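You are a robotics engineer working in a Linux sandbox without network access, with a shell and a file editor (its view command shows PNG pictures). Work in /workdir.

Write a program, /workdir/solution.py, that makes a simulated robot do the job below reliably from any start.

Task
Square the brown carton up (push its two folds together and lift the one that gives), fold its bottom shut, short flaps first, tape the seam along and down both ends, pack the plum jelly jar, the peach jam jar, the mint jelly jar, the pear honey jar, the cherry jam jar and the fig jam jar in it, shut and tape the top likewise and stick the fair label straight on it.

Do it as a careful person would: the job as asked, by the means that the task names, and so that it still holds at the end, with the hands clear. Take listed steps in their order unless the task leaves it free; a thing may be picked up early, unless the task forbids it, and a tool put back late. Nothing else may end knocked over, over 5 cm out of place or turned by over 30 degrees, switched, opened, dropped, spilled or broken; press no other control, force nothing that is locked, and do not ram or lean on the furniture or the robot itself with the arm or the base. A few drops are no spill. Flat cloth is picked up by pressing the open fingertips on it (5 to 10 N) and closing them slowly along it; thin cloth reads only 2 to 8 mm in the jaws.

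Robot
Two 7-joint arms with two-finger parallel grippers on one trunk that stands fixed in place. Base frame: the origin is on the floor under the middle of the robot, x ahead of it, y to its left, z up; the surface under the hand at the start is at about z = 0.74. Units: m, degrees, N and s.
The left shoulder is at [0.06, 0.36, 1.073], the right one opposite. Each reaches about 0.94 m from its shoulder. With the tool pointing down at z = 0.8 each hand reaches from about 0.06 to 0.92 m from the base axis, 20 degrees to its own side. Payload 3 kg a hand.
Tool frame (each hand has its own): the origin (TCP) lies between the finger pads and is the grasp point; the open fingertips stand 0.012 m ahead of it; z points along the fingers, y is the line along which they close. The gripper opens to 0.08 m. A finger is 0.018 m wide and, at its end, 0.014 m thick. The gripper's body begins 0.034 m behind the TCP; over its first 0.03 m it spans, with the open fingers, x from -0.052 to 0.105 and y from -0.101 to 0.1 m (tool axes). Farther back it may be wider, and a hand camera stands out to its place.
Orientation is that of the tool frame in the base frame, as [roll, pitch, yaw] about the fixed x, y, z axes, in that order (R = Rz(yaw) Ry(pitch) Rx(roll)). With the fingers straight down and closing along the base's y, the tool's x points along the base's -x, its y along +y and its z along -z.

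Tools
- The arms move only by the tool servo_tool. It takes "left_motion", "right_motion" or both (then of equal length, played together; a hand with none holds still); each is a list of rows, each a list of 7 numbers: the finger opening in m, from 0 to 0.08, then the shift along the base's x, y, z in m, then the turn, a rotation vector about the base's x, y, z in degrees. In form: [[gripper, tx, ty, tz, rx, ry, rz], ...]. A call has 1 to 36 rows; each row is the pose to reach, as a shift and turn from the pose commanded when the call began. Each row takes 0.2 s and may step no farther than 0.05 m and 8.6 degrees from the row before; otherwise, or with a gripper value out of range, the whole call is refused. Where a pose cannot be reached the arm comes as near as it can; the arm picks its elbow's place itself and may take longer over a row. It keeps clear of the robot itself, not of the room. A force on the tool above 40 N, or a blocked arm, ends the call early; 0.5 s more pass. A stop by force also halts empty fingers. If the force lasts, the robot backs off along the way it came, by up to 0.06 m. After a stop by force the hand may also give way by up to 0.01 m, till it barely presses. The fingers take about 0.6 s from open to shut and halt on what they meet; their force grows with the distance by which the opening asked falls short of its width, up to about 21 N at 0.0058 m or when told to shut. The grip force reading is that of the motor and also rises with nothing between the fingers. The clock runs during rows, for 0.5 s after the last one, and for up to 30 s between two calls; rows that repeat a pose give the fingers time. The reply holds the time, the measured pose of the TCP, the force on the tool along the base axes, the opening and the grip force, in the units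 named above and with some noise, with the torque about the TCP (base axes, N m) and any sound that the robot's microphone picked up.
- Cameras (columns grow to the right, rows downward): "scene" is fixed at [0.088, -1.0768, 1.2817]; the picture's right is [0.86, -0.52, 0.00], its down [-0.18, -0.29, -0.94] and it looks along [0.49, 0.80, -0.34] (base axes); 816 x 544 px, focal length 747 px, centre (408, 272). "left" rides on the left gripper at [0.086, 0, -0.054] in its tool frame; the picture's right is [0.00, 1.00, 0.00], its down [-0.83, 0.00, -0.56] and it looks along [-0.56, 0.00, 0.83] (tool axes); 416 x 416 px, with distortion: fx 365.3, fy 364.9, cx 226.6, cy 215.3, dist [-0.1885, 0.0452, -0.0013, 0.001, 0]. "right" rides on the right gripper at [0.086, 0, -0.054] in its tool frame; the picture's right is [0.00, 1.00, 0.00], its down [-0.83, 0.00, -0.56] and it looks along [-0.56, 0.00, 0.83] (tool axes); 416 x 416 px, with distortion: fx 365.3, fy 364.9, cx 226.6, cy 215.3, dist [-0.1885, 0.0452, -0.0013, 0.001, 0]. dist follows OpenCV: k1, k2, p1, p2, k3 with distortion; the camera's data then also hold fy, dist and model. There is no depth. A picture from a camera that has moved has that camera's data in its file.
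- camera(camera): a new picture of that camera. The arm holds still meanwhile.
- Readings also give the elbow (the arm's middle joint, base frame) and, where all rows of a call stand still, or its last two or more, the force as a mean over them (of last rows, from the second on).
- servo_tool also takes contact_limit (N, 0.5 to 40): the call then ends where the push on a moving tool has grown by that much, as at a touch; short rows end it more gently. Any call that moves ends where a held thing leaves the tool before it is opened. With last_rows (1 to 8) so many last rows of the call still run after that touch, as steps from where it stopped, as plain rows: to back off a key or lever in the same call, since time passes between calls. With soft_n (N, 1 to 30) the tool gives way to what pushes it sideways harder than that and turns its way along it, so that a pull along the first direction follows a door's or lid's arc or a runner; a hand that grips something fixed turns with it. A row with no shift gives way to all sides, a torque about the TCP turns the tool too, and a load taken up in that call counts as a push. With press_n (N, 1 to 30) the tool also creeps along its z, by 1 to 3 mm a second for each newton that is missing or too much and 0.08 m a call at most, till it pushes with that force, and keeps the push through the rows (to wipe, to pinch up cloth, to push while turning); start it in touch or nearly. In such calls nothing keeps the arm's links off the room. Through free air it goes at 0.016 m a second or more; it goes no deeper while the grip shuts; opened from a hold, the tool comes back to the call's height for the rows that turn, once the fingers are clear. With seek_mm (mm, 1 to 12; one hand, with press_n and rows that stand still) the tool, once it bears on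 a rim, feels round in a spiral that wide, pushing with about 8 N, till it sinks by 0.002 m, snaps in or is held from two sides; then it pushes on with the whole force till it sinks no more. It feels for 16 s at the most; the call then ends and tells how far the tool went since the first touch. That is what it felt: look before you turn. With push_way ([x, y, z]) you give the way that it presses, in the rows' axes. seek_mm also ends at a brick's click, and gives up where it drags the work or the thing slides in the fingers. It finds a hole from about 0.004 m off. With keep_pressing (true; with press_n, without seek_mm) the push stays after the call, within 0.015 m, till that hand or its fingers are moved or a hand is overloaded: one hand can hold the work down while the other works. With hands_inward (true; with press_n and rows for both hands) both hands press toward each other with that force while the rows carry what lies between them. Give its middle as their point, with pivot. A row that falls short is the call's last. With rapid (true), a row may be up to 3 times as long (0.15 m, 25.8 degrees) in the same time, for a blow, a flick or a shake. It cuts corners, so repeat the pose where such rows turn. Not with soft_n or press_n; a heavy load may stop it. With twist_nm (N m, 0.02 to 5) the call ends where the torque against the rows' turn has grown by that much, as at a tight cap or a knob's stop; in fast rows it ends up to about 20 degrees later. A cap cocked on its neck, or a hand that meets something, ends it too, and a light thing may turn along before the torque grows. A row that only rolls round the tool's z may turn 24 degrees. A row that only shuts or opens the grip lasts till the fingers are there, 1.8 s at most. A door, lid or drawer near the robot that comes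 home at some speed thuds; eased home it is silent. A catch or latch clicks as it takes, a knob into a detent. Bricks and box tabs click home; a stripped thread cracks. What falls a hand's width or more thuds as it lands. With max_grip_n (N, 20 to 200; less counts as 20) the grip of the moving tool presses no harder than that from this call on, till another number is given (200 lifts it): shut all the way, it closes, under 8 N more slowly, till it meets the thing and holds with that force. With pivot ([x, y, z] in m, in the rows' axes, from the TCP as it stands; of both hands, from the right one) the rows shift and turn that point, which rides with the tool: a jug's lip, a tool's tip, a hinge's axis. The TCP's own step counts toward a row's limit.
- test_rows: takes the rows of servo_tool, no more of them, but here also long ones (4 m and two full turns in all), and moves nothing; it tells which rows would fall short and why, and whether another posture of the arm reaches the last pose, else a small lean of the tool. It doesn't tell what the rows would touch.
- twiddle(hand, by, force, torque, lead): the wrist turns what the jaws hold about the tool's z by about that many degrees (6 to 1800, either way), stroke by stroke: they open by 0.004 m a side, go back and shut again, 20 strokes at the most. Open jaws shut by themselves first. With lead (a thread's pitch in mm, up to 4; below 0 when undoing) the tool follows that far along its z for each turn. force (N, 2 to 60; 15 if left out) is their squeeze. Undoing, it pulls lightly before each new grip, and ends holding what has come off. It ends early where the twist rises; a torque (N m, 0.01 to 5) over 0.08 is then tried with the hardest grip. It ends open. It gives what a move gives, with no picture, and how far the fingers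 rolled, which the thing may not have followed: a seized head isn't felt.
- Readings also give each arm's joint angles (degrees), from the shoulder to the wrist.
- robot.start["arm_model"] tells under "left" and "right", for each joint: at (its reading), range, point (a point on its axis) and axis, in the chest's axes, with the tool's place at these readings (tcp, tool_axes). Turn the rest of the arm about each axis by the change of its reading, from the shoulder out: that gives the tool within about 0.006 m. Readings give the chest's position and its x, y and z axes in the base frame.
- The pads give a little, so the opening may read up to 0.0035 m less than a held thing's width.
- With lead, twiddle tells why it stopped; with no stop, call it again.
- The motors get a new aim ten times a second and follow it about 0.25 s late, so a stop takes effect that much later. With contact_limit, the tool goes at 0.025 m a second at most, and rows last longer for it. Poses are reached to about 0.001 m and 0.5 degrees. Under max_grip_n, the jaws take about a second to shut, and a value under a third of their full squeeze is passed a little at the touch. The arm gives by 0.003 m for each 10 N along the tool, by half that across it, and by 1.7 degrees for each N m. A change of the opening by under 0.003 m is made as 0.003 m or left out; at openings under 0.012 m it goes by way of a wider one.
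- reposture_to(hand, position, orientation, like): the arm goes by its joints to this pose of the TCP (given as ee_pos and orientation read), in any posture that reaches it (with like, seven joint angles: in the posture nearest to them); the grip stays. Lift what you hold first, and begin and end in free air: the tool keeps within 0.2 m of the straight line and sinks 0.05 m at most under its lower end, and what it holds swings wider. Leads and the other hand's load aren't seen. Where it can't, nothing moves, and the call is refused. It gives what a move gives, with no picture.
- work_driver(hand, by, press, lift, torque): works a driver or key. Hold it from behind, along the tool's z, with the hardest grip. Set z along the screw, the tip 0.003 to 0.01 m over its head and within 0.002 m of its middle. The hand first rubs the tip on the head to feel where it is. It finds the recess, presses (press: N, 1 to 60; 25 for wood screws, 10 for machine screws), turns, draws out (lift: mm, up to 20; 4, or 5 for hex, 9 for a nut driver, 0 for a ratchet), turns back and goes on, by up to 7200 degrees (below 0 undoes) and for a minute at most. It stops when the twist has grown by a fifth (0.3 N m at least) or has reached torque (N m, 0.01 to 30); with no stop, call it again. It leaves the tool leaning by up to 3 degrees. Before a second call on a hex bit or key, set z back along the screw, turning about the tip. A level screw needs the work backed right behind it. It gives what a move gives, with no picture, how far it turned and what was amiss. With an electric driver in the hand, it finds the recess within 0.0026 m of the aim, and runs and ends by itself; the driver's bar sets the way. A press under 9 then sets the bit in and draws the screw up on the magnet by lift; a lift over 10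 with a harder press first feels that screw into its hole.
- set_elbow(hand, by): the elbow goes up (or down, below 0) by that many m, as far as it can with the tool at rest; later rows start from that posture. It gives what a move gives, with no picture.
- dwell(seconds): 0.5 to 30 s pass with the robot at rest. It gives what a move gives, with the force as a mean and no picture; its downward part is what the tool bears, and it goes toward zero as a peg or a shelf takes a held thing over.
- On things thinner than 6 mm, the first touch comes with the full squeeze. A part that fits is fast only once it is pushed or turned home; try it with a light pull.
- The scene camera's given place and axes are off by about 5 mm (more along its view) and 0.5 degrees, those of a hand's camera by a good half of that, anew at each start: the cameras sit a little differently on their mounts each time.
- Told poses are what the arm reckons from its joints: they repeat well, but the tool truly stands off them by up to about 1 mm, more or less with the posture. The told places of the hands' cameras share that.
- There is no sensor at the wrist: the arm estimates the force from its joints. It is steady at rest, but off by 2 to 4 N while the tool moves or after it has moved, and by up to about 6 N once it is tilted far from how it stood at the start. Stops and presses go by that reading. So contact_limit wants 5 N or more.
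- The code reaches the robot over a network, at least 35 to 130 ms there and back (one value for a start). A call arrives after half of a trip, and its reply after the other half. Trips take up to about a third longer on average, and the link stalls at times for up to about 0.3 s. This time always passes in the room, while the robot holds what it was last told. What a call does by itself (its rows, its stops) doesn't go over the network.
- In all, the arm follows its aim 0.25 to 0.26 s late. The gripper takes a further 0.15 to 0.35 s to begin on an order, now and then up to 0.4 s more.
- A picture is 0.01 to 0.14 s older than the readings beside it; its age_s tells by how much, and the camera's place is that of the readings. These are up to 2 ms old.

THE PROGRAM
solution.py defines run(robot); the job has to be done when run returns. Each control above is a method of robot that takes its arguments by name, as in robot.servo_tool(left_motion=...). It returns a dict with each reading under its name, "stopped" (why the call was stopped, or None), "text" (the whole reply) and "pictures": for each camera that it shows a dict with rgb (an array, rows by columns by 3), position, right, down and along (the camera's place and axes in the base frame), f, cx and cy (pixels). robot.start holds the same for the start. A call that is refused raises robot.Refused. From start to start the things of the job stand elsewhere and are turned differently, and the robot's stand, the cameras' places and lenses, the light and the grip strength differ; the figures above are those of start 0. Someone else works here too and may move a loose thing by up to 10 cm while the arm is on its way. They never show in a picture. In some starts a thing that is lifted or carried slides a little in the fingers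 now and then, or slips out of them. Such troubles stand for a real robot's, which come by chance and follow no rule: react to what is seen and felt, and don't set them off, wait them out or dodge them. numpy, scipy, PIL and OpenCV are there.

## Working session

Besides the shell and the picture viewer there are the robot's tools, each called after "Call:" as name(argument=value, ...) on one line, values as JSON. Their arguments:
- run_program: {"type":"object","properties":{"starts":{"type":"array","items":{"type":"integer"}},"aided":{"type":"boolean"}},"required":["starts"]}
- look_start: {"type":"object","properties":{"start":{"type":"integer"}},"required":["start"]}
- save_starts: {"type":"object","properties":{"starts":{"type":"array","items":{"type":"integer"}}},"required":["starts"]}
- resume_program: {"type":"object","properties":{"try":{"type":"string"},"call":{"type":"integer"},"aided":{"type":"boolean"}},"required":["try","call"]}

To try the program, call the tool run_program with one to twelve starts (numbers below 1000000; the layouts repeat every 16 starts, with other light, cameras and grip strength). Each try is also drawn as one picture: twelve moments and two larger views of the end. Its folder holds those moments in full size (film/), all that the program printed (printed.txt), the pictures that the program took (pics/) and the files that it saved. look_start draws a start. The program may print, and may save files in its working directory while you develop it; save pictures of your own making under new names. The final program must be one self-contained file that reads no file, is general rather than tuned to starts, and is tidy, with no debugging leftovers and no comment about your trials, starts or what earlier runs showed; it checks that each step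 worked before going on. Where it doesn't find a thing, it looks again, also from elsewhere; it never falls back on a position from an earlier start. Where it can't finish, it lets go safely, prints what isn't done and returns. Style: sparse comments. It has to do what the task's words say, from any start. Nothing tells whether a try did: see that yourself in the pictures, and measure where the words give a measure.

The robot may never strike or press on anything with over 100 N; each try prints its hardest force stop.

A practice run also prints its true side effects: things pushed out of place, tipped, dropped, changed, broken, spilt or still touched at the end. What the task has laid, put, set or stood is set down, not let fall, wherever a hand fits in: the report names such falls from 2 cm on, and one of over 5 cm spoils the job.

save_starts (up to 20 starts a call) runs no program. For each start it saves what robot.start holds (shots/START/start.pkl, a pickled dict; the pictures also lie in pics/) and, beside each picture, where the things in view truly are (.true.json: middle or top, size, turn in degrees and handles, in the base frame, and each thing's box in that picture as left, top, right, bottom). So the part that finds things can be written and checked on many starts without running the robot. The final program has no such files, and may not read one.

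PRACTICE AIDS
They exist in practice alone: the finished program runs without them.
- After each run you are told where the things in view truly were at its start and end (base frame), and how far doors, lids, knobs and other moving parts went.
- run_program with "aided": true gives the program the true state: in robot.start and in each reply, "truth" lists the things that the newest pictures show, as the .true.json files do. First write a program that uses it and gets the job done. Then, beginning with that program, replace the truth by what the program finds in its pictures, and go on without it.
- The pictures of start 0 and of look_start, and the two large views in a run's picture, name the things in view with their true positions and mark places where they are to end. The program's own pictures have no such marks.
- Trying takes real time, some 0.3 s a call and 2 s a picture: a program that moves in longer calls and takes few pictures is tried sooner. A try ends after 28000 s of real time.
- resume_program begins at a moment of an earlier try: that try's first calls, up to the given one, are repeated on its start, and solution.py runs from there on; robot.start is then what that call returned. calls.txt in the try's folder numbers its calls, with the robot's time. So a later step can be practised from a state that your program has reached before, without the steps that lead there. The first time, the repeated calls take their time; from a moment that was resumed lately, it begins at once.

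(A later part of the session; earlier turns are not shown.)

```bash
cd /workdir && ls && wc -l src/*.py && cat dev/T.py && ls runs | tail -30
```

```text
__pycache__
dev
keep
pics
runs
shots
solution.py
src
start0
v
   69 src/a_geo.py
  141 src/b_see.py
  288 src/c_fit.py
  119 src/d_arms.py
  162 src/e_poses.py
  693 src/f_job.py
 1472 total
import sys, json, glob, time
from PIL import Image
import numpy as np
np.set_printoptions(precision=4,suppress=True,linewidth=200)
for f in sorted(glob.glob('/workdir/src/[a-z]_*.py')): exec(compile(open(f).read(),f,'exec'))
def pic(path):
    c=json.load(open(path.replace('.png','.json'))); c['rgb']=np.array(Image.open(path).convert('RGB')); return c
def u8(rgb,k=140): return np.clip(rgb*k,0,255).astype(np.uint8)
def sheet(ims,cols,out='/workdir/v/a.png'):
    h=max(i.shape[0] for i in ims); w=max(i.shape[1] for i in ims)
    ims=[np.pad(i,((0,h-i.shape[0]),(0,w-i.shape[1]),(0,0))) for i in ims]; ims+=[ims[0]*0]*(-len(ims)%cols)
    Image.fromarray(np.vstack([np.hstack(ims[i:i+cols]) for i in range(0,len(ims),cols)])).save(out)
def overlay(v,solids,feature=warmth,k=2,reach=3):
    im=cv2.resize(u8(v.rgb),None,fx=k,fy=k,interpolation=cv2.INTER_CUBIC)
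    r,uv,n=outline(v,solids)
    if len(uv):
        g=nearest_edges(v,uv,n,reach,feature)
        for p,gg in zip(uv,g): cv2.circle(im,tuple(np.round((p+0.5)*k-0.5).astype(int).tolist()),1,(255,0,255) if not np.isfinite(gg) else (0,255,255) if abs(gg)<0.8 else (255,255,0) if gg>0 else (0,0,255),-1)
    return im
075_start128
075_start129
075_start130
075_start131
075_start132
075_start133
075_start134
075_start135
075_start136
075_start137
076_start0
076_start8
077_start7
077_start8
078_start0
078_start4
078_start5
078_start6
079_start144
079_start145
079_start146
079_start147
079_start148
079_start149
079_start150
079_start151
079_start152
079_start153
079_start161
079_start165
```

```bash
cd /workdir && cat src/a_geo.py src/b_see.py
```

```text
"""Erects, packs, tapes and labels the carton."""
import math
from itertools import permutations, product

import cv2
import numpy as np
from scipy.optimize import least_squares
from scipy.spatial.transform import Rotation

X, Y, Z = np.eye(3)
HANDS = ("left", "right")
SIDE = {"left": 1, "right": -1}
TABLE = 0.74
BOARD = 0.0035
LONG, SHORT, HIGH, FLAP = 0.21, 0.145, 0.091, 0.074
HALF_L, HALF_N = LONG / 2 + BOARD, SHORT / 2 + BOARD
LID = TABLE + 0.065
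LABEL_Z = TABLE + 0.075


class Failed(Exception):
    pass


def vec(*a):
    return np.array(a, float)


def unit(v):
    return np.asarray(v, float) / np.linalg.norm(v)


def sind(a):
    return math.sin(math.radians(a))


def cosd(a):
    return math.cos(math.radians(a))


def turn(axis, deg):
    return Rotation.from_rotvec(unit(axis) * math.radians(deg)).as_matrix()


def heading(deg):
    return vec(cosd(deg), sind(deg), 0)


def angle_between(A, B):
    return math.degrees(Rotation.from_matrix(A @ B.T).magnitude())


def apart(p, q):
    return math.hypot(p[0] - q[0], p[1] - q[1])


def same_place(p, q, distance, deg):
    """p and q begin with x, y and yaw."""
    return apart(p, q) < distance and abs(p[2] - q[2]) < deg


def tool(z, x):
    """Tool axes with the fingers along z and the camera on the side of x."""
    z = unit(z)
    x = unit(x - z * (z @ x))
    return np.column_stack([x, np.cross(z, x), z])


DOWN = tool(-Z, -X)


# ---------------------------------------------------------------- seeing

TABLE_COLOUR = vec(0.84, 1.0, 0.80)
# Tints are the shares of red, green and blue. The jams: plum, peach, mint, pear, cherry, fig.
JAMS = np.array([(0.39, 0.31, 0.30), (0.57, 0.32, 0.11), (0.26, 0.53, 0.21),
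                 (0.45, 0.39, 0.15), (0.62, 0.22, 0.16), (0.49, 0.33, 0.18)])
GOLD, GLASS, GREEN = vec(0.5, 0.39, 0.11), vec(0.35, 0.35, 0.3), vec(0.32, 0.38, 0.3)


class View:
    """A picture, in colours relative to the table's, and its camera."""

    def __init__(self, picture, gain=None, mount=np.zeros(6)):
        rgb = np.asarray(picture["rgb"], np.float32)
        if gain is None:
            green = (rgb[..., 1] > 1.08 * rgb[..., 0]) & (rgb[..., 1] > rgb[..., 2])
            gain = TABLE_COLOUR / np.median(rgb[green] if green.any() else rgb[0], 0)
        self.gain, self.rgb = gain, rgb * np.float32(gain)
        self.focal = vec(picture["f"], picture.get("fy", picture["f"]))
        self.centre = vec(picture["cx"], picture["cy"])
        self.dist = picture.get("dist", np.zeros(5))
        axes = np.array([picture["right"], picture["down"], picture["along"]], float)
        self.told = np.array(picture["position"], float), Rotation.from_matrix(axes).as_matrix()
        small = self.rgb[::4, ::4]
        self.card = is_card(small).astype(int) - is_table(small)
        self.remount(mount)

    def remount(self, mount):
        self.eye = self.told[0] + mount[:3] @ self.told[1]
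        self.axes = Rotation.from_rotvec(mount[3:]).as_matrix() @ self.told[1]

    def project(self, points):
        q = (points - self.eye) @ self.axes.T
        xy = q[..., :2] / np.maximum(q[..., 2:], 0.01)
        x, y = xy[..., :1], xy[..., 1:]
        r2 = np.minimum(x * x + y * y, 1.5)
        k1, k2, p1, p2, k3 = self.dist
        skew = np.concatenate([2 * p1 * x * y + p2 * (r2 + 2 * x * x), p1 * (r2 + 2 * y * y) + 2 * p2 * x * y], -1)
        return (xy * (1 + r2 * (k1 + r2 * (k2 + r2 * k3))) + skew) * self.focal + self.centre

    def shows(self, uv, margin=0):
        return ((uv >= margin) & (uv <= vec(*self.rgb.shape[1::-1]) - 1 - margin)).all(-1)

    def sample(self, uv):
        return cv2.remap(self.rgb, uv.astype(np.float32), None, cv2.INTER_LINEAR)

    def along(self, start, end):
        return self.sample(self.project(np.linspace(start, end, 40)[None]))[0]

    def plan(self, corner, size, step):
        """The level plane through corner, from above: rows run along x, columns along y."""
        x, y = np.meshgrid(np.arange(0, size[0], step), np.arange(0, size[1], step), indexing="ij")
        return self.sample(self.project(corner + np.stack([x, y, 0 * x], -1)))


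def disc(radius):
    k = np.arange(-math.ceil(radius), math.ceil(radius) + 1)
    return (np.hypot(*np.meshgrid(k, k)) <= radius).astype(np.uint8)


def warmth(rgb):
    """Above zero on card, tape and the gun, below zero on the table."""
    return rgb[..., 0] - 1.03 * rgb[..., 1]


def is_table(rgb):
    r, g, b = np.moveaxis(rgb, -1, 0)
    return (r < 0.94 * g) & (r > 0.7 * g) & (b < 0.95 * g) & (g > 0.25)


def is_red(rgb):
    return (rgb[..., 0] > 0.6) & (rgb[..., 0] > 2.2 * rgb[..., 1]) & (rgb[..., 2] > 0.65 * rgb[..., 1])


def is_card(rgb):
    r, g, b = np.moveaxis(rgb, -1, 0)
    return (r > 1.12 * g) & (r < 1.5 * g) & (b < 0.82 * g) & (b > 0.45 * g)


def is_tape(rgb):
    r, g, b = np.moveaxis(rgb, -1, 0)
    return (b < 0.47 * r) & (r > 1.25 * g)


def whiteness(rgb):
    return rgb[..., 2] - 1.1


def paperness(rgb):
    """Above zero on paper in any light, below zero on card, tape and the table."""
    r, g, b = np.moveaxis(rgb, -1, 0)
    return np.minimum(b - 0.7 * r, 2 * (r - 0.92 * g))


def tint(rgb):
    return rgb / rgb.sum(-1, keepdims=True).clip(0.01)


def unlike(rgb, shares):
    return np.linalg.norm(tint(rgb) - np.float32(shares), axis=-1)


def jar_side(view, lid):
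    """Colours on the side of an upright jar that faces the camera."""
    facing = math.degrees(math.atan2(*(view.eye - lid)[1::-1]))
    side = np.array([[lid + 0.026 * heading(facing + a) - down * Z for a in range(-50, 51, 10)]
                     for down in np.linspace(0.022, 0.058, 10)])
    return view.sample(view.project(side)).reshape(-1, 3)


def gingham(rgb):
    r, g, b = np.moveaxis(rgb, -1, 0)
    return (r > 0.8) & (r > 0.95 * g) & (np.abs(g - 1.06 * b) < 0.11 * r)


def lid_centre(view, guess):
    step, half = 0.0004, 0.04
    corner = guess - vec(half, half, 0)
    mask = gingham(view.plan(corner, (2 * half, 2 * half), step)).astype(np.float32)
    inner, outer = disc(0.023 / step), disc(0.026 / step)
    pad = (len(outer) - len(inner)) // 2
    score = cv2.matchTemplate(mask, (2.0 * np.pad(inner, pad) - outer).astype(np.float32), cv2.TM_CCORR)
    if score.max() < 0.6 * inner.sum():
        return None
    at = np.argwhere(score >= 0.99 * score.max()).mean(0) + len(outer) // 2
    centre = corner + step * vec(*at, 0)
    rim = centre + 0.027 * np.array([X, -X, Y, -Y])
    return centre if view.shows(view.project(rim)).all() else None


def find_lids(view):
    """Middles of the chequered lids of all upright jars in the view."""
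    step, corner = 0.002, vec(0.5, -0.84, LID)
    blurred = cv2.GaussianBlur(view.plan(corner, (0.56, 1.48), step), (0, 0), 2)
    pink = gingham(blurred) & (blurred[..., 0] > 1.22 * blurred[..., 1]) & (blurred[..., 1] > 0.6)
    cores = cv2.erode(pink.astype(np.uint8), disc(7), borderValue=0)
    middles = cv2.connectedComponentsWithStats(cores)[3][1:]
    lids = [lid_centre(view, corner + step * vec(row, column, 0)) for column, row in middles]
    return [lid for lid in lids if lid is not None and is_table(jar_side(view, lid)).mean() < 0.8]
```

```bash
cd /workdir && cat src/f_job.py | sed -n 1,360p
```

```text
# ---------------------------------------------------------------- the job

# Where the carton is worked on (x, y, yaw), chosen so that both arms reach all round it.
FLAT_PLACE = vec(0.70, -0.05, -90)
WORK_PLACE = vec(0.68, -0.10, -8)
LANDING_PLACE = vec(0.68, -0.18, -8)
SHOULDER = {"left": vec(0.06, 0.36), "right": vec(0.06, -0.36)}
ASIDE = {"left": vec(0.58, 0.32, 1.1), "right": vec(0.58, -0.45, 1.1)}
PARKING = {"left": ((0.76, 0.68, 0.60), (0.52, 0.555)), "right": ((0.745, 0.67, 0.595), (-0.72, -0.755))}
EDGE = {"left": (0.16, 0.52), "right": (-0.36, -0.6)}
# Hand, l, n and the hand's yaw for which its fingers fit between the jars.
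SLOTS = (("left", 0, -0.038, 90), ("left", 0, 0.038, 90), ("left", -0.056, -0.028, 132),
         ("right", -0.056, 0.028, 228), ("right", 0.056, 0.028, 132), ("right", 0.056, -0.028, 228))
NEUTRAL = {"left": (5, 10, 5, 105, 0, 60, -20), "right": (0, 5, 5, 110, 0, 60, -20)}
FLAP_POSTURE = (67, 31, -25, 121, -125, 51, 74)
SQUEEZE_POSTURE = {"left": (2, 60, 15, 78, 70, 78, -135), "right": (-25, 40, 28, 119, 92, 60, -158)}
LABEL_POSTURE = (-52, 64, 56, 110, -115, 32, -25)
LYING_SPREAD, STANDING_SPREAD = (0.015, 0.015, 5, 12), (0.015, 0.015, 5, 3, 8, 8, 8, 8)


def need(condition, trouble):
    if not condition:
        raise Failed(trouble)


class Job(Arms):
    def __init__(self, robot):
        super().__init__(robot)
        self.held = {}
        self.lying = self.standing = self.gun = self.gun_home = self.label = self.spots = self.views = None
        self.peeled = self.nipped = False

    def attempt(self, action, *arguments, **options):
        try:
            action(*arguments, **options)
        except (Failed, self.robot.Refused):
            pass

    def holds(self, h):
        return h in self.held and self.opening(h) > 0.001 and not self.grip[h]

    def let_go(self):
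        """Puts down what the hands hold and takes them up and away."""
        for h in ("right", "left"):
            self.wait(0.5)
            for _ in range(3):
                if self.holds(h):
                    self.attempt(self.go, h, raised(self.aim[h], 0.1), step=0.03)
                    self.attempt(self.put_down, h, *self.held[h])
            if self.holds(h):
                self.attempt(self.lower, h, raised(self.aim[h], -0.3), 10)
            self.held.pop(h, None)
            p, R = self.aim[h]
            opening = 0.0 if h == "left" and self.nipped else max(self.grip[h], min(self.opening(h) + 0.015, 0.08))
            self.attempt(self.go, h, (p, R, opening), (p - 0.05 * R[:, 2],))
            self.attempt(self.go, h, raised(self.aim[h], np.clip(1.08 - self.aim[h][0][2], 0, 0.25)))
        for h in HANDS:
            self.attempt(self.reposture, h, (ASIDE[h], DOWN), NEUTRAL[h])

    def put_down(self, h, pose, height, opening, slow=0.02):
        self.go(h, raised(pose, height), raised(pose, slow), step=0.04)
        self.set_down(h, pose, min(height, 0.15), opening, 10)

    def set_down(self, h, pose, height, opening, limit):
        need(self.lower(h, pose, limit) < 0.018, "something is in the way")
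        self.go(h, (None, None, opening))
        self.held.pop(h)
        self.go(h, raised(self.aim[h], 0.025), step=0.0125)
        self.go(h, raised(pose, height))

    # ------------------------------------------------------------ looking

    def scan(self, h):
        """Views of the hand's side of the table from more and more places."""
        for x, y, z in ((0.6, 0.3, 1.16), (0.6, 0.5, 1.16), (0.6, 0.12, 1.16), (0.7, 0.35, 1.1), (0.52, 0.4, 1.1)):
            self.go(h, (vec(x, SIDE[h] * y - 0.05, z), DOWN, 0.08))
            yield self.look(h)

    def search(self, h, finder, name):
        for view in self.scan(h):
            found = finder(view)
            if found is not None:
                return found
        raise Failed(f"the {name} isn't in sight")

    def survey_jars(self, count):
        """Lids of the jars that stand on the table, from left to right."""
        lids, seen = [], []
        for views in zip(*map(self.scan, HANDS)):
            seen += views
            for lid in [lid for view in views for lid in find_lids(view)]:
                inside = self.standing is not None and apart(lid, self.standing) < 0.11
                if not inside and all(apart(lid, other) > 0.03 for other in lids):
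                    lids.append(lid)
            if len(lids) >= count:
                return sorted(lids, key=lambda lid: -lid[1])
        self.stand_jar(seen, self.fixtures() + [drum(lid, 0.026, 0) for lid in lids])
        raise Failed("a jar had fallen over")

    def see_fallen(self, h, jar, near):
        for yaw in sorted((180, 130, 230), key=lambda a: abs(cosd(a - jar[2]))):
            p, R = looking_at(vec(*jar[:2], TABLE + 0.026), yaw, 0.3)
            self.go(h, (p - 1.3 * max(apart(p, SHOULDER[h]) - 0.77, 0) * X, R, 0.08))
            seen = find_fallen_jar(self.look(h), near)
            if seen is not None:
                return seen
        raise Failed("the fallen jar isn't in sight")

    def overlook(self, point):
        """Both cameras look at the point from the robot's side, and again from elsewhere if asked."""
        for yaw, distance in ((125, 0.48), (100, 0.55), (145, 0.58)):
            self.both(lambda h: [(*looking_at(point, SIDE[h] * yaw, distance), 0.08)])
            yield [self.look(h) for h in HANDS]

    def see_sleeve(self, *corners):
        middle = vec(0.7, -0.1, TABLE + 0.04) if self.lying is None else Sleeve(self.lying).at(0, -0.05, 0.05)
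        for views in self.overlook(middle):
            if corners:
                guesses = [np.r_[self.lying[:3], corner] for corner in corners]
                found = find_carton(views, lying_shape, guesses, LYING_SPREAD)
            else:
                found = find_flat_carton(views)
            if found is not None:
                self.lying = found
                return Sleeve(found)
        raise Failed("the carton isn't in sight")

    def see_box(self, upright, *flaps):
        """flaps: pairs of angles that the short and the long upper flaps may have."""
        guesses = [np.r_[self.standing[:3], 90, short, short, long, long] for short, long in flaps]
        for views in self.overlook(vec(*self.standing[:2], rim_height(upright) - 0.025)):
            found = find_carton(views, lambda p: standing_shape(p, upright), guesses, STANDING_SPREAD)
            if found is not None:
                self.standing, self.views = found, views
                return Box(found, upright)
        raise Failed("the carton isn't in sight")

    # ------------------------------------------------------------ jars

    def jar_grip(self, h, lid, near):
        """Yaw at which the fingers keep clear of the things near; a far jar is taken with a tilt, by the fingertips."""
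        x, y = lid[:2] - SHOULDER[h]
        reach, outward = math.hypot(x, y), math.degrees(math.atan2(y, x))
        need(reach < 0.925, "a jar stands out of reach")
        tilt = np.clip(300 * (reach - 0.765), 0, 42)
        turns = range(-90, 91, 15) if tilt < 8 else range(-30, 31, 15)
        yaw = max((outward + a for a in turns), key=lambda a: min(
            0.018, *(room(lid + s * heading(a + 90), near) for s in (0.044, -0.044))) - 1e-5 * abs(a - outward))
        return turn(Z, yaw), turn(Y, -tilt) @ DOWN, vec(-np.clip(reach - 0.894, 0, 0.021), 0, -0.007)

    def take_jar(self, h, lid, R, offset):
        back = 0.06 * R[:, 2] * (1, 1, 0)
        self.go(h, (lid + 0.13 * Z - back, R, 0.074), (lid + (0.06 + np.linalg.norm(back)) * Z - back,))
        seen = lid_centre(self.look(h), lid)
        need(seen is not None and apart(seen, lid) < 0.013, "a jar isn't where it was")
        self.go(h, (seen + offset * (1, 1, 0) + 0.022 * Z,), step=0.025)
        self.go(h, (seen + offset,), contact_limit=12)
        width = self.shut(h)
        self.held[h] = ((seen + offset, R), 0.12, 0.074)
        need(0.046 < width < 0.056, "the fingers missed a jar")
        return width

    def fallen_grip(self, h, jar, near):
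        """Yaw, tilt and width of the grip, across the jar or by its ends, that is best in reach and clear of things."""
        x, y = SHOULDER[h] - jar[:2]
        grips = []
        for k, width in enumerate((0.051, 0.065) * 2):
            yaw = (jar[2] + 90 * k) % 360
            tilt = 300 * max(math.hypot(x, y) - 0.765, 0) / max(unit((x, y, 0)) @ heading(yaw), 0.1)
            fingers, body = (min(room(jar + s * heading(yaw + 90), things) for s in (wide, -wide))
                             for wide, things in ((width / 2 + 0.014, near), (0.08, feeder_shape(self.label))))
            merit = min(fingers, 0.012) + 0.1 * min(body, 0.03) - 0.001 * max(tilt - 33, 0) - 1e-6 * abs(yaw - 180)
            if abs(yaw - 180) < 105:
                grips.append((merit, yaw, min(tilt, 33), width))
        return max(grips)[1:]

    def take_fallen(self, h, hold, width):
        self.go(h, (*raised(hold, 0.14), min(width + 0.017, 0.08)), raised(hold, 0.045))
        need(self.lower(h, hold, 12) < 0.008, "something is in the way")
        self.held[h] = (hold, 0.12, width + 0.015)
        need(abs(self.shut(h) - width) < 0.005, "the fingers missed the fallen jar")

    def stand_jar(self, views, near):
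        """Lays a fallen jar near the table's edge with its lid to the robot, and tips it up by the lid."""
        jar = next((jar for jar in (find_fallen_jar(view, near) for view in views) if jar is not None), None)
        need(jar is not None, "not all jars are in sight")
        h = "left" if jar[1] > -0.1 else "right"
        site = max((vec(0.63, y, TABLE + 0.035) for y in np.linspace(*EDGE[h], 13)), key=lambda p: min(
            0.06, *(room(p + s * Y, near) for s in (-0.07, 0, 0.07))) - 0.01 * apart(p, jar))
        for _ in range(4):
            jar = self.see_fallen(h, jar, near)
            if same_place(jar, (*site[:2], 180), 0.015, 15):
                break
            yaw, tilt, width = self.fallen_grip(h, jar, near)
            goal = np.clip((yaw + 180 - jar[2] + 10) % 360 - 10, 90, 270)
            self.take_fallen(h, (vec(*jar[:2], site[2]), lean(heading(yaw), tilt)), width)
            self.go(h, raised(self.aim[h], 0.1), ((self.aim[h][0] + site) / 2 + 0.1 * Z, lean(-X, tilt)))
            self.put_down(h, (site, lean(heading(goal), tilt * (width < 0.06))), 0.1, width + 0.013)
            jar = vec(*site[:2], jar[2] + goal - yaw)
        else:
            raise Failed("the fallen jar doesn't stay where it is laid")
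        out = heading(jar[2])
        self.take_fallen(h, (vec(*jar[:2], TABLE + 0.027) + 0.02 * out, lean(out, 33)), 0.051)
        self.go(h, raised(self.aim[h], 0.06))
        self.put_down(h, (vec(0.605, site[1], TABLE + 0.053), lean(out, -52)), 0.04, 0.07)
        self.go(h, raised(self.aim[h], 0.05), (self.aim[h][0] + 0.15 * Z, DOWN))

    def park_jars(self):
        """Makes room round the carton."""
        self.label = self.search("left", find_label, "label")
        self.gun = self.search("right", find_gun, "tape gun")
        lids = self.survey_jars(6)
        if self.spots is None:
            rows = {h: [[vec(x, y, LID) for x in xs] for y in ys] for h, (xs, ys) in PARKING.items()}
            self.spots = {h: max(rows[h], key=lambda row: min(0.07, *(room(p, self.fixtures()) for p in row))) for h in HANDS}
        self.park("left", lids[:3])
        self.park("right", lids[3:])

    def fixtures(self):
        return feeder_shape(self.label) + gun_shape(self.gun)

    def park(self, h, lids):
        """Moves the jars that are off the hand's parking spots on to free ones; returns where all of them stand."""
        lids = sorted(lids, key=lambda lid: lid[0])
        for k, lid in enumerate(lids):
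            if all(apart(lid, spot) > 0.015 for spot in self.spots[h]):
                others = [drum(other, 0.026, 0) for other in lids if other is not lid]
                yaw, R, offset = self.jar_grip(h, lid, self.fixtures() + others)
                self.take_jar(h, lid, yaw @ R, yaw @ offset)
                lids[k] = max(self.spots[h], key=lambda spot: min(room(spot, others), 0.04))
                self.go(h, raised(self.aim[h], 0.1))
                self.put_down(h, (lids[k] + offset + 0.0005 * Z, R), 0.1, 0.074)
        return lids

    def calibrate(self):
        """Finds how the hand cameras sit by looking at the parked jars from several sides."""
        sightings = {h: [] for h in HANDS}
        for yaw, distance in ((180, 0.22), (110, 0.24), (120, 0.45), (180, 0.45), (230, 0.42), (235, 0.24)):
            self.both(lambda h: [(*looking_at(self.spots[h][1], SIDE[h] * yaw, distance), 0.08)])
            for h in HANDS:
                view = self.look(h)
                seen = [lid_centre(view, spot) for spot in self.spots[h]]
                sightings[h] += [(view, k, view.project(lid)) for k, lid in enumerate(seen) if lid is not None]
        self.both(lambda h: [raised(self.aim[h], 0.1), (ASIDE[h], DOWN)])
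        for h in HANDS:
            self.reposture(h, self.aim[h], NEUTRAL[h])
            need(len(sightings[h]) >= 10, "the parked jars aren't in sight")
            self.mount[h], misfit = camera_mount(sightings[h], self.spots[h])
            need(misfit < 5, "the views of the parked jars don't agree")

    def empty_slots(self):
        box = self.see_box(True, (-60, -65))
        self.both(lambda h: [(ASIDE[h], DOWN)])
        return box, [slot for slot in SLOTS if all(lid_centre(view, box.lid(*slot[1:3])) is None for view in self.views)]

    def pack(self):
        box, slots = self.empty_slots()
        for lid, (h, l, n, yaw) in zip(self.name_jars(slots), slots):
            other = HANDS[h == "left"]
            if apart(self.aim[other][0], box.origin) < 0.33:
                self.go(other, (ASIDE[other], DOWN))
            width = self.take_jar(h, lid, DOWN, -0.003 * Z)
            self.go(h, raised(self.aim[h], 0.15))
            place = box.lid(l, n) - 0.003 * Z, tool(-Z, heading(box.yaw + yaw))
            self.put_down(h, place, 0.15, width + 0.007, slow=0.075)
        need(not self.empty_slots()[1], "not all jars stand in the carton")

    def name_jars(self, slots):
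        """Lids of the jars that are still to pack in the order of the list, each hand's by their colours."""
        lids, ordered = self.survey_jars(len(slots)), []
        for h, jams in zip(HANDS, (JAMS[:3], JAMS[3:])):
            own = self.park(h, lids[len(ordered):][:sum(slot[0] == h for slot in slots)])
            if len(own) > 1:
                self.go(h, looking_at(np.mean(own, 0) - 0.03 * Z, SIDE[h] * 120, 0.3))
                view = self.look(h)
                colours = np.array([jam_colour(view, lid) for lid in own])
                order = min(permutations(range(len(own))), key=lambda o: np.sum((colours[list(o)] - jams[-len(own):]) ** 2))
                own = [own[k] for k in order]
            ordered += own
        return ordered

    # ------------------------------------------------------------ squaring up

    def slide_flat(self):
        """Both hands press on the flat carton and slide it to where they reach its folds."""
        for press in (0.003, 0.003, 0.004, 0.005, 0.005):
            sleeve = self.see_sleeve()
            if same_place(self.lying, FLAT_PLACE, 0.012, 4):
                return sleeve
            way = [Sleeve(p) for p in np.linspace(self.lying, np.r_[FLAT_PLACE, 2], 7)]
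            self.both(lambda h: [sleeve.on_flat(h, -0.15), sleeve.on_flat(h, -0.02)])
            self.both(lambda h: [sleeve.on_flat(h, -0.004)], step=0.008)
            self.both(lambda h: [sleeve.on_flat(h, press)], step=0.0015)
            self.both(lambda h: [place.on_flat(h, press) for place in way[1:]], step=0.008, deg=3)
            self.both(lambda h: [way[-1].on_flat(h, -0.1)])
            self.lying = np.r_[FLAT_PLACE, 2]
        raise Failed("the flat carton doesn't slide")

    def open_folds(self, sleeve):
        def folds(gap, up=0.0):
            return {"left": [raised(sleeve.left_fold(gap), up)], "right": [raised(sleeve.right_fold(gap), up)]}

        self.move(folds(0.01, 0.1))
        self.move(folds(0.006, 0.012), step=0.025)
        self.move(folds(0.005), step=0.002)
        self.move(folds(-0.005), step=0.003)
        lifts = ((3, 6), (6, 6), (12, 6), (20, 10), (30, 20), (40, 28), (50, 36), (60, 44))
        self.move({"left": [sleeve.left_fold(-0.0075, tilt) for _, tilt in lifts],
                   "right": [sleeve.right_fold(-0.0075, corner) for corner, _ in lifts]}, step=0.005, deg=4)
        self.wait(2)
        self.go("right", *[sleeve.right_fold(0.0004 * (60 - a) - 0.0075, a) for a in (50, 40, 30, 20)], step=0.015)
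        clear = sleeve.right_fold(0.025, 20)
        self.move({"left": [raised(sleeve.left_fold(0.008, 44), 0.01), raised(sleeve.left_fold(0.03, 20), 0.2)],
                   "right": [clear, raised(clear, 0.15)]})

    def overbend(self, sleeve, seconds):
        """Bends the corners well past square, since the card springs back."""
        waiting = sleeve.at(-0.17, 0.12, 0.22), turn(Y, -20) @ DOWN, 0.07
        beside = sleeve.right_wall(sleeve.corner - 3, 0.012)
        self.move({"left": [waiting], "right": [raised(beside, 0.2)]})
        self.move({"left": [sleeve.lower_flap(0.04, 0.03), sleeve.lower_flap(0, 0.005)], "right": [beside]}, step=0.035)
        self.go("left", sleeve.lower_flap(0, -0.006), step=0.004)
        self.go("right", *map(sleeve.right_wall, sweep(sleeve.corner, 135.5, 5)))
        self.wait(seconds)
        self.go("right", *map(sleeve.right_wall, sweep(135.5, 63, 5)), raised(sleeve.right_wall(63, 0.01), 0.12))
        self.go("left", sleeve.lower_flap(0, 0.01), sleeve.lower_flap(0.06, 0.04), step=0.02)
        self.go("left", waiting)

    def square(self):
        if self.lying is None or self.see_sleeve(2, 25, 90, 50, 70).corner < 12:
            self.open_folds(self.slide_flat())
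            need(self.see_sleeve(25, 2, 40).corner >= 12, "the folds didn't give")
        for seconds in (12, 18, 25):
            if self.lying[3] > 87:
                return
            self.overbend(Sleeve(self.lying), seconds)
            self.see_sleeve(90, 70)
        need(self.lying[3] > 84, "the carton springs back from square")

    def has_stood_up(self):
        """After a mishap the tube may lie or stand."""
        views = next(self.overlook(vec(*WORK_PLACE[:2], TABLE + 0.09)))
        lying = find_carton(views, lying_shape, [self.lying], LYING_SPREAD)
        standing = find_carton(views, standing_shape, [np.r_[WORK_PLACE, 90, 0, 0, 0, 0]], STANDING_SPREAD)
        if standing is None or (lying is not None and overlap(views, lying_shape(lying)) > overlap(views, standing_shape(standing))):
            return False
        self.standing = standing
        return True

    def stand_up(self):
        """Stands the tube on its top flaps, so that the bottom can be shut from above."""
        if self.standing is not None and self.has_stood_up():
            return
        sleeve = self.see_sleeve(90)
        hold, goal = sleeve.upper_flap(), Box(WORK_PLACE, False).pinch()
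        ready = hold[0] - 0.1 * hold[1][:, 2], hold[1]
        self.move({"left": [(vec(0.48, 0.18, 1.1), turn(Y, -30) @ DOWN, 0.06)],
                   "right": [looking_at(sleeve.at(0, -0.02, 0.06), -100, 0.55)]})
```

```bash
cd /workdir && cat src/f_job.py | sed -n 360,700p
```

```text
                   "right": [looking_at(sleeve.at(0, -0.02, 0.06), -100, 0.55)]})
        self.reposture("left", raised(ready, 0.18), FLAP_POSTURE)
        self.go("left", ready, step=0.03)
        seen = find_carton([self.look("right")], lying_shape, [self.lying], LYING_SPREAD)
        need(seen is None or same_place(seen, self.lying, 0.008, 3), "the carton isn't where it was")
        self.move({"left": [hold], "right": [(ASIDE["right"], DOWN)]}, step=0.03)
        self.carry_by_flap([raised(hold[:2], 0.125), raised(goal, 0.06)], goal)
        self.reposture("left", looking_at(goal[0] - 0.08 * Z, 125, 0.48), NEUTRAL["left"])
        need(self.has_stood_up(), "the carton doesn't stand")

    def carry_by_flap(self, way, goal):
        need(0.001 < self.shut("left") < 0.007, "the fingers missed the flap")
        self.held["left"], self.standing = (goal, 0.06, 0.05), WORK_PLACE
        self.go("left", *way, raised(goal, 0.015), step=0.018, deg=5)
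        self.set_down("left", goal, 0.09, 0.05, 7)

    def settle(self, upright, *flaps):
        """Lifts the carton to the work place by a flap that still stands up, if it is off it."""
        for _ in range(4):
            box = self.see_box(upright, *flaps)
            if same_place(self.standing, WORK_PLACE, 0.009, 3) or abs(self.standing[6]) > 12:
                return box
            hold, goal = box.pinch(0.05), Box(WORK_PLACE, upright).pinch()
            self.move({"left": [raised(hold, 0.08)], "right": [(ASIDE["right"], DOWN)]})
            self.go("left", hold, step=0.025)
            self.carry_by_flap([raised(hold[:2], 0.015)], goal)
        raise Failed("the carton doesn't stay at the work place")

    # ------------------------------------------------------------ flaps

    def fold_short(self):
        box = self.settle(False, (0, 0), (50, 0), (90, 0))
        self.both(lambda h: [raised(box.push_short(h, 0, 0.01), 0.04)])
        self.both(lambda h: [box.push_short(h, 0, 0.01)] + [box.push_short(h, a) for a in sweep(0, 120)], step=0.015)
        self.both(lambda h: [(vec(*self.aim[h][0][:2], box.origin[2] - 0.038),)], step=0.004)
        self.wait(9)
        # The pads would drag the carton up by a flap that hangs down, so they first give way along its arc.
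        self.both(lambda h: [(self.aim[h][0] + 0.015 * SIDE[h] * box.l + 0.01 * Z,)], step=0.004)
        self.both(lambda h: [raised(self.aim[h], 0.105)], step=0.02)
        self.see_box(False, (90, 0), (50, 0), (0, 0))
        need(min(self.standing[4:6]) > 65, "the short flaps have sprung back")

    def fold_long(self):
        box = self.settle(False, (90, 0), (90, 50))
        self.both(lambda h: [raised(box.push_long(h, 0, 0.01), 0.07), box.push_long(h, 0, 0.01)])
        self.both(lambda h: [box.push_long(h, a) for a in sweep(0, 84)], step=0.015, contact_limit=16)
        self.both(lambda h: [box.push_long(h, 92)], step=0.004)
        self.wait(7)
        self.both(lambda h: [box.push_long(h, a) for a in sweep(92, 45)] + [raised(box.push_long(h, 45, 0.01), 0.1)])
        self.see_box(False, (90, 50), (90, 0))
        need(min(self.standing[6:]) > 28, "the long flaps have sprung back")

    def bottom_is_up(self):
        box = self.see_box(False, (90, 90))
        seam = np.vstack([view.along(box.at(-0.09, 0, 0), box.at(0.09, 0, 0)) for view in self.views])
        return (is_tape(seam) & (seam[:, 0] > 0.75)).mean() > 0.5

    def turn_over(self):
        """Both hands squeeze the long walls and roll the carton end over end."""
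        if not self.bottom_is_up():
            return
        box, goal = Box(self.standing, False), Box(LANDING_PLACE, True)
        low, high = 0.1, 0.17
        end = HIGH + FLAP + BOARD / 2 - low
        for h in HANDS:
            self.go(h, (box.at(-0.03, 0.2 * SIDE[h], 0.2),))
            self.reposture(h, box.squeeze(h, 0, 0.34, 0.08), SQUEEZE_POSTURE[h])
        self.both(lambda h: [box.squeeze(h, 0, low + 0.01, 0.04), box.squeeze(h, 0, low, 0.008)], step=0.03)
        self.both(lambda h: [box.squeeze(h, 0, low, -0.004)], step=0.003)
        self.both(lambda h: [box.squeeze(h, 0, high, -0.004)], step=0.015)
        self.both(lambda h: [box.squeeze(h, roll, high, -0.004) for roll in sweep(0, 180, 6)])
        self.both(lambda h: [goal.squeeze(h, 180, z, -0.004) for z in (0.15, end + 0.012)], step=0.015, deg=3)
        self.both(lambda h: [goal.squeeze(h, 180, end + 0.001, -0.004), goal.squeeze(h, 180, end + 0.003, 0.007)], step=0.004)
        self.both(lambda h: [goal.squeeze(h, 180, end + 0.05, 0.015), goal.squeeze(h, 180, 0.32, 0.08)], step=0.035)
        self.standing = LANDING_PLACE
        for h in HANDS:
            self.reposture(h, looking_at(goal.origin, SIDE[h] * 125, 0.48), NEUTRAL[h])
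        need(not self.bottom_is_up(), "the carton hasn't turned over")

    def spread_flaps(self):
        """Bends the top flaps outward, out of the hands' way."""
        box = self.settle(True, (0, 0), (0, -65), (-60, -65))
        for pose, angle in ((box.spread_long, -118), (box.spread_short, -110)):
            self.both(lambda h: [raised(pose(h, 0, 0.008), 0.07)])
            self.both(lambda h: [pose(h, 0, 0.008)] + [pose(h, a) for a in sweep(0, angle)], step=0.018)
            self.wait(6)
            self.both(lambda h: [pose(h, a) for a in sweep(angle, -55, 10)] + [raised(pose(h, -55), 0.12)])
        self.see_box(True, (-60, -65), (0, -65), (0, 0))
        need(max(self.standing[4:]) < -40, "the top flaps don't stay open")

    def shut_top(self):
        """The left hand keeps both short flaps down until the first long flap lies over them."""
        box = self.see_box(True, (-60, -65), (55, -65), (80, 38))
        if min(self.standing[6:]) > 28:
            return
        start = min(*self.standing[4:6], 0) - 2
        self.both(lambda h: [raised(box.pull_short(h, start, 0.012), 0.12)])
        self.both(lambda h: [box.pull_short(h, start, 0.012)], step=0.02)
        self.both(lambda h: [box.pull_short(h, a) for a in sweep(start, 40)], step=0.015)
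        self.move({"left": [box.pull_short("left", max(a - 28, 40)) for a in sweep(40, 126)],
                   "right": [box.pull_short("right", min(a, 97)) for a in sweep(40, 126)]}, step=0.015)
        for h, angle, reached in (("right", self.standing[7] - 2, 65), ("left", self.standing[6] - 2, -24)):
            p, out, beside = self.aim[h][0], SIDE[h] * box.n, box.push_long(h, angle, 0.014)
            self.go(h, (p + 0.03 * Z + 0.012 * out,), (p + 0.09 * Z + 0.08 * out,), raised(beside, 0.08), beside)
            self.go(h, *[box.push_long(h, a) for a in sweep(angle, reached)], step=0.015)
        self.go("right", *[box.push_long("right", a) for a in sweep(65, 91)], step=0.015)
        self.go("left", *[box.push_long("left", a) for a in sweep(-24, 90)], step=0.015)
        self.wait(7)
        self.both(lambda h: [box.push_long(h, a) for a in sweep(90, 34, 14)] + [raised(box.push_long(h, 34, 0.02), 0.08)])
        self.see_box(True, (80, 38), (55, 0), (55, -65))
        need(min(self.standing[6:]) > 28, "the top flaps have sprung back")

    # ------------------------------------------------------------ tape

    def hover_over_gun(self):
        for _ in range(4):
            above = gun_hold(self.gun)[0]
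            self.go("right", (above + 0.25 * Z, turn(Z, self.gun[2]) @ DOWN, 0.04), (above + 0.17 * Z,))
            expected, seen = self.gun, find_gun(self.look("right"))
            self.gun = self.search("right", find_gun, "tape gun") if seen is None else seen
            if seen is not None and same_place(seen, expected, 0.004, 2):
                return
        raise Failed("the tape gun isn't seen clearly")

    def take_gun(self):
        self.hover_over_gun()
        hold = gun_hold(self.gun)
        self.go("right", raised(hold, 0.04))
        self.go("right", hold, step=0.005, contact_limit=15)
        need(0.019 < self.shut("right") < 0.025, "the fingers missed the gun's handle")
        if self.gun_home is None:
            self.gun_home = self.gun
        self.gun = self.gun_home
        self.held["right"] = (raised(gun_hold(self.gun), 0.001), 0.15, 0.038)
        self.go("right", raised(hold, 0.15), step=0.03)

    def put_gun_back(self):
        if not self.holds("right"):
            self.take_gun()
        self.put_down("right", *self.held["right"])
        self.gun_home = None

    def press_until(self, sound, pose, depths, box, limit):
        """Presses the gun on an end wall, step by step, until the sound comes or the push has grown to the limit."""
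        before = self.force("right")
        for depth in depths:
            self.go("right", pose(depth), step=0.005)
            if sound in self.heard or abs((self.force("right") - before) @ box.l) > limit:
                return depth
        return None

    def is_taped(self, box):
        """Looks along the seam from both ends."""
        for h, way, yaw in (("left", -1, 160), ("right", 1, -30)):
            before = self.aim[h]
            self.go(h, looking_at(box.at(way * HALF_L, 0, -0.01), box.yaw + yaw, 0.185))
            view = self.look(h)
            self.go(h, before)
            seam = [view.along(box.at(0, n, 0), box.at(way * 0.104, n, 0)) for n in (-0.012, 0.012)]
            wall = view.along(box.at(way * HALF_L, 0, -0.002), box.at(way * HALF_L, 0, -0.038))
            if min(is_tape(line).mean() for line in seam + [wall]) < 0.9:
                return False
        return True

    def tape(self, upright):
        for strip in range(3):
            box = self.see_box(upright, (90, 90), (90, 55), (80, 38))
            if min(self.standing[6:]) > 65 and self.is_taped(box):
                break
            need(strip < 2, "the tape doesn't cover the seam and both ends")
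            self.lay_tape(box)
        if self.gun_home is not None:
            self.put_gun_back()

    def lay_tape(self, box):
        end, top, first, low = HALF_L + ROLLER, BOARD / 2 + ROLLER, -0.034, -0.04
        self.move({"left": [raised(box.clamp(30), 0.08)], "right": [(ASIDE["right"], DOWN)]})
        self.go("left", box.clamp(30, -0.008), step=0.025)
        for angle in (45, 60, 75):
            self.go("left", box.clamp(angle), step=0.005)
        self.go("left", box.clamp(90), box.clamp(90, 0.006), step=0.004)
        self.take_gun()

        self.go("right", box.roller(end + 0.02, 0.09, 14), step=0.04, deg=7)
        self.go("right", box.roller(end + 0.01, 0, 14), box.roller(end + 0.007, first, 14), step=0.02)
        depth = self.press_until("rip", lambda d: box.roller(end - d, first, 14), np.arange(0.002, 0.024, 0.003), box, 8)
        need(depth is not None, "the tape doesn't take on the far end")
        self.go("right", *[box.roller(end - depth - 0.003, z, swing) for z, swing in ((first, 14), (low, 14), (-0.006, 16))],
                step=0.005)
        self.go("right", box.roller(end - 0.002, -0.004, 14), box.roller(end - 0.002, top + 0.006, 14),
                box.roller(0.096, top + 0.006, 5), step=0.005, deg=4)
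        hanging = self.force("right")[2]
        self.go("right", box.roller(0.096, top - 0.003, 5), step=0.003)
        top += np.clip((self.force("right")[2] - hanging - 13) / 2500, -0.006, 0.006)
        self.go("right", box.roller(0.05, top - 0.003, 0), step=0.008)
        need(self.opening("right") < 0.0245, "the gun has turned in the fingers")

        self.go("left", raised(self.aim["left"], 0.03), box.steady(0.03), box.steady(0.004))
        self.go("left", box.steady(-0.007), step=0.004)
        self.go("right", *[box.roller(l, top - 0.003, swing) for l, swing in ((0, 0), (-0.05, 5), (-0.09, 15), (-0.105, 20))],
                step=0.008, deg=3)
        self.go("right", box.roller(-0.106, top + 0.005, 22), box.roller(-end - 0.008, top + 0.002, 45),
                box.roller(-end - 0.008, -0.008, 76), step=0.008, deg=5)
        self.go("left", box.steady(-0.007, 8), deg=5)
        depth = self.press_until("rip", lambda d: box.roller(d - end, -0.008, 76), np.arange(-0.002, 0.017, 0.003), box, 4.5)
        need(depth is not None, "the tape doesn't take on the near end")
        self.go("right", box.roller(depth + 0.003 - end, low, 76), step=0.004)
        self.go("right", box.roller(depth - 0.003 - end, low, 60), box.roller(depth - 0.003 - end, low, 40), deg=4)
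        if "snap" not in self.heard:
            self.press_until("snap", lambda d: box.roller(depth + d - end, low, 38), np.arange(-0.001, 0.014, 0.002), box, 9)
        self.go("right", box.roller(-end - 0.03, low, 40), step=0.01)
        p, R = box.roller(-end - 0.03, 0, 34)
        self.go("right", (p - 0.13 * box.n, R), (vec(0.52, -0.4, box.origin[2] + 0.24),), step=0.03)
        self.go("left", box.steady(0.03, 8), box.steady(0.16, 8))
        self.put_gun_back()

    # ------------------------------------------------------------ label

    def peel_label(self):
        self.both(lambda h: [looking_at(vec(*self.label[:2], LABEL_Z), 180, 0.26) if h == "left" else (ASIDE[h], DOWN)])
        seen = find_label(self.look("left"))
        if seen is None and self.peeled:
            return
        self.label = self.search("left", find_label, "label") if seen is None else seen
        ahead, self.peeled = heading(self.label[2]), True

        def at(along, up, pitch, opening=None):
            return nip(vec(*self.label[:2], LABEL_Z + up) + along * ahead, ahead, pitch, opening)

        self.go("left", (at(-0.1, 0.24, 40)[0], None, 0.03))
        self.reposture("left", at(-0.04, 0.17, 40), LABEL_POSTURE)
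        self.go("left", at(-0.08, 0.07, 40), step=0.03)
        self.go("left", at(-0.063, 0.019, 40), at(-0.032, -0.003, 40), at(-0.032, 0.012, 40), step=0.012)
        self.shut("left")
        self.nipped = True
        self.go("left", at(-0.033, 0.018, 42), at(-0.03, 0.03, 45), at(-0.018, 0.058, 45), step=0.005)
        self.go("left", at(-0.023, 0.1, 45), step=0.01)
        self.go("left", at(-0.04, 0.14, 45))

    def held_label(self, box):
        """How the label sits in the left hand, as the right camera sees it over the carton."""
        hover = nip(box.at(-0.009, LABEL_N, 0.087), box.l, 40, 0.0)
        if angle_between(self.aim["left"][1], hover[1]) > 60:
            self.reposture("left", raised(hover, 0.15), LABEL_POSTURE)
        self.go("left", raised(hover, 0.035), hover, step=0.03, deg=6)
        for yaw in (-70, -50):
            self.go("right", (*looking_at(box.at(0.02, LABEL_N, 0.055), box.yaw + yaw, 0.25), 0.08))
            seat = best_fit([self.look("right")], lambda p: held_label_shape(p, self.pose("left")),
                            [(0, 0, 0, 8), (0.012, 0, 15, 8), (0.012, 0, -15, 8)], (0.01, 0.008, 10, 3), 0.55, paperness)
            if seat is not None:
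                return seat
        return None

    def lay_label(self, box, seat):
        """Lays it far end first; the right hand holds it down while the left finger comes off the glue."""
        def at(along, up, opening=None):
            p, R, _ = nip(box.at(along, LABEL_N, BOARD / 2 + up), box.l, 40)
            straight = R @ turn(Y, -seat[2])
            return p - 0.002 * R[:, 2] - straight @ vec(seat[1], 0, max(seat[0], -0.004)), straight, opening

        self.go("left", at(-0.009, 0.08), at(-0.009, 0.07))
        self.go("left", at(-0.015, 0.055), at(-0.022, 0.042), at(-0.028, 0.029), at(-0.031, 0.019), step=0.005)
        self.go("right", box.pin_label(0.1), box.pin_label(0.02))
        self.go("right", box.pin_label(-0.0035), step=0.004)
        self.nipped = False
        self.go("left", at(-0.031, 0.022, 0.008), (), ())
        self.go("left", at(-0.047, 0.027), at(-0.066, 0.034), step=0.004)
        self.move({"left": [at(-0.09, 0.1), at(-0.09, 0.2)], "right": [box.pin_label(0.06), (ASIDE["right"], DOWN)]})
        self.reposture("left", (ASIDE["left"], DOWN), NEUTRAL["left"])

    def laid_label(self, box):
        for yaw, distance in ((180, 0.28), (230, 0.34)):
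            self.go("right", (*looking_at(box.at(0, LABEL_N, 0), box.yaw + yaw, distance), 0.08))
            label = find_label(self.look("right"), box.origin[2] + BOARD / 2)
            if label is not None and apart(label, box.origin) < 0.1:
                return label
        return None

    def stick_label(self):
        box, label = Box(self.standing, True), None
        if not self.nipped:
            box = self.see_box(True, (90, 90))
            self.both(lambda h: [(ASIDE[h], DOWN)])
            label = self.laid_label(box) if self.peeled else None
            if label is None:
                self.peel_label()
        if label is None:
            seat = self.held_label(box)
            self.nipped = seat is not None
            need(self.nipped, "the label isn't in the fingers")
            self.lay_label(box, seat)
            label = self.laid_label(box)
            need(label is not None, "the label isn't on the carton")
        self.press_label(label, box.origin[2] + BOARD / 2)
        need(abs(label[2] - box.yaw) < 4, "the label is askew")

    def press_label(self, label, top):
        for opening in (0.04, 0.0):
            presses = [(vec(*label[:2], top + 0.012) + along * heading(label[2]), turn(Z, label[2]) @ DOWN, opening)
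                       for along in (0.0375, 0.0125, -0.0125, -0.0375)]
            self.go("right", raised(presses[0], 0.02), (), ())
            self.go("right", *[raised(press, z) for press in presses for z in (0.008, -0.0035, -0.0035, -0.0035, 0.008)], step=0.007)
        self.go("right", raised(self.aim["right"], 0.1), (ASIDE["right"], DOWN, 0.08))


# What is done, how, and how often it may be tried.
STEPS = (("making room round the carton", Job.park_jars, 12),
         ("checking the hand cameras", Job.calibrate, 3),
         ("squaring the carton", Job.square, 4),
         ("standing it bottom up", Job.stand_up, 5),
         ("folding the short bottom flaps", Job.fold_short, 4),
         ("folding the long bottom flaps", Job.fold_long, 3),
         ("taping the bottom", lambda job: job.tape(False), 5),
         ("turning the carton over", Job.turn_over, 3),
         ("opening the top", Job.spread_flaps, 4),
         ("packing the jars", Job.pack, 12),
         ("shutting the top", Job.shut_top, 3),
         ("taping the top", lambda job: job.tape(True), 5),
         ("sticking the label on", Job.stick_label, 4))


def run(robot):
    job = Job(robot)
    for number, (name, step, tries) in enumerate(STEPS):
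        for _ in range(tries):
            try:
                step(job)
                break
            except (Failed, robot.Refused) as trouble:
                print(f"Trouble in {name}: {trouble}")
                job.let_go()
        else:
            print("Not done: " + ", ".join(entry[0] for entry in STEPS[number:]))
            return
```

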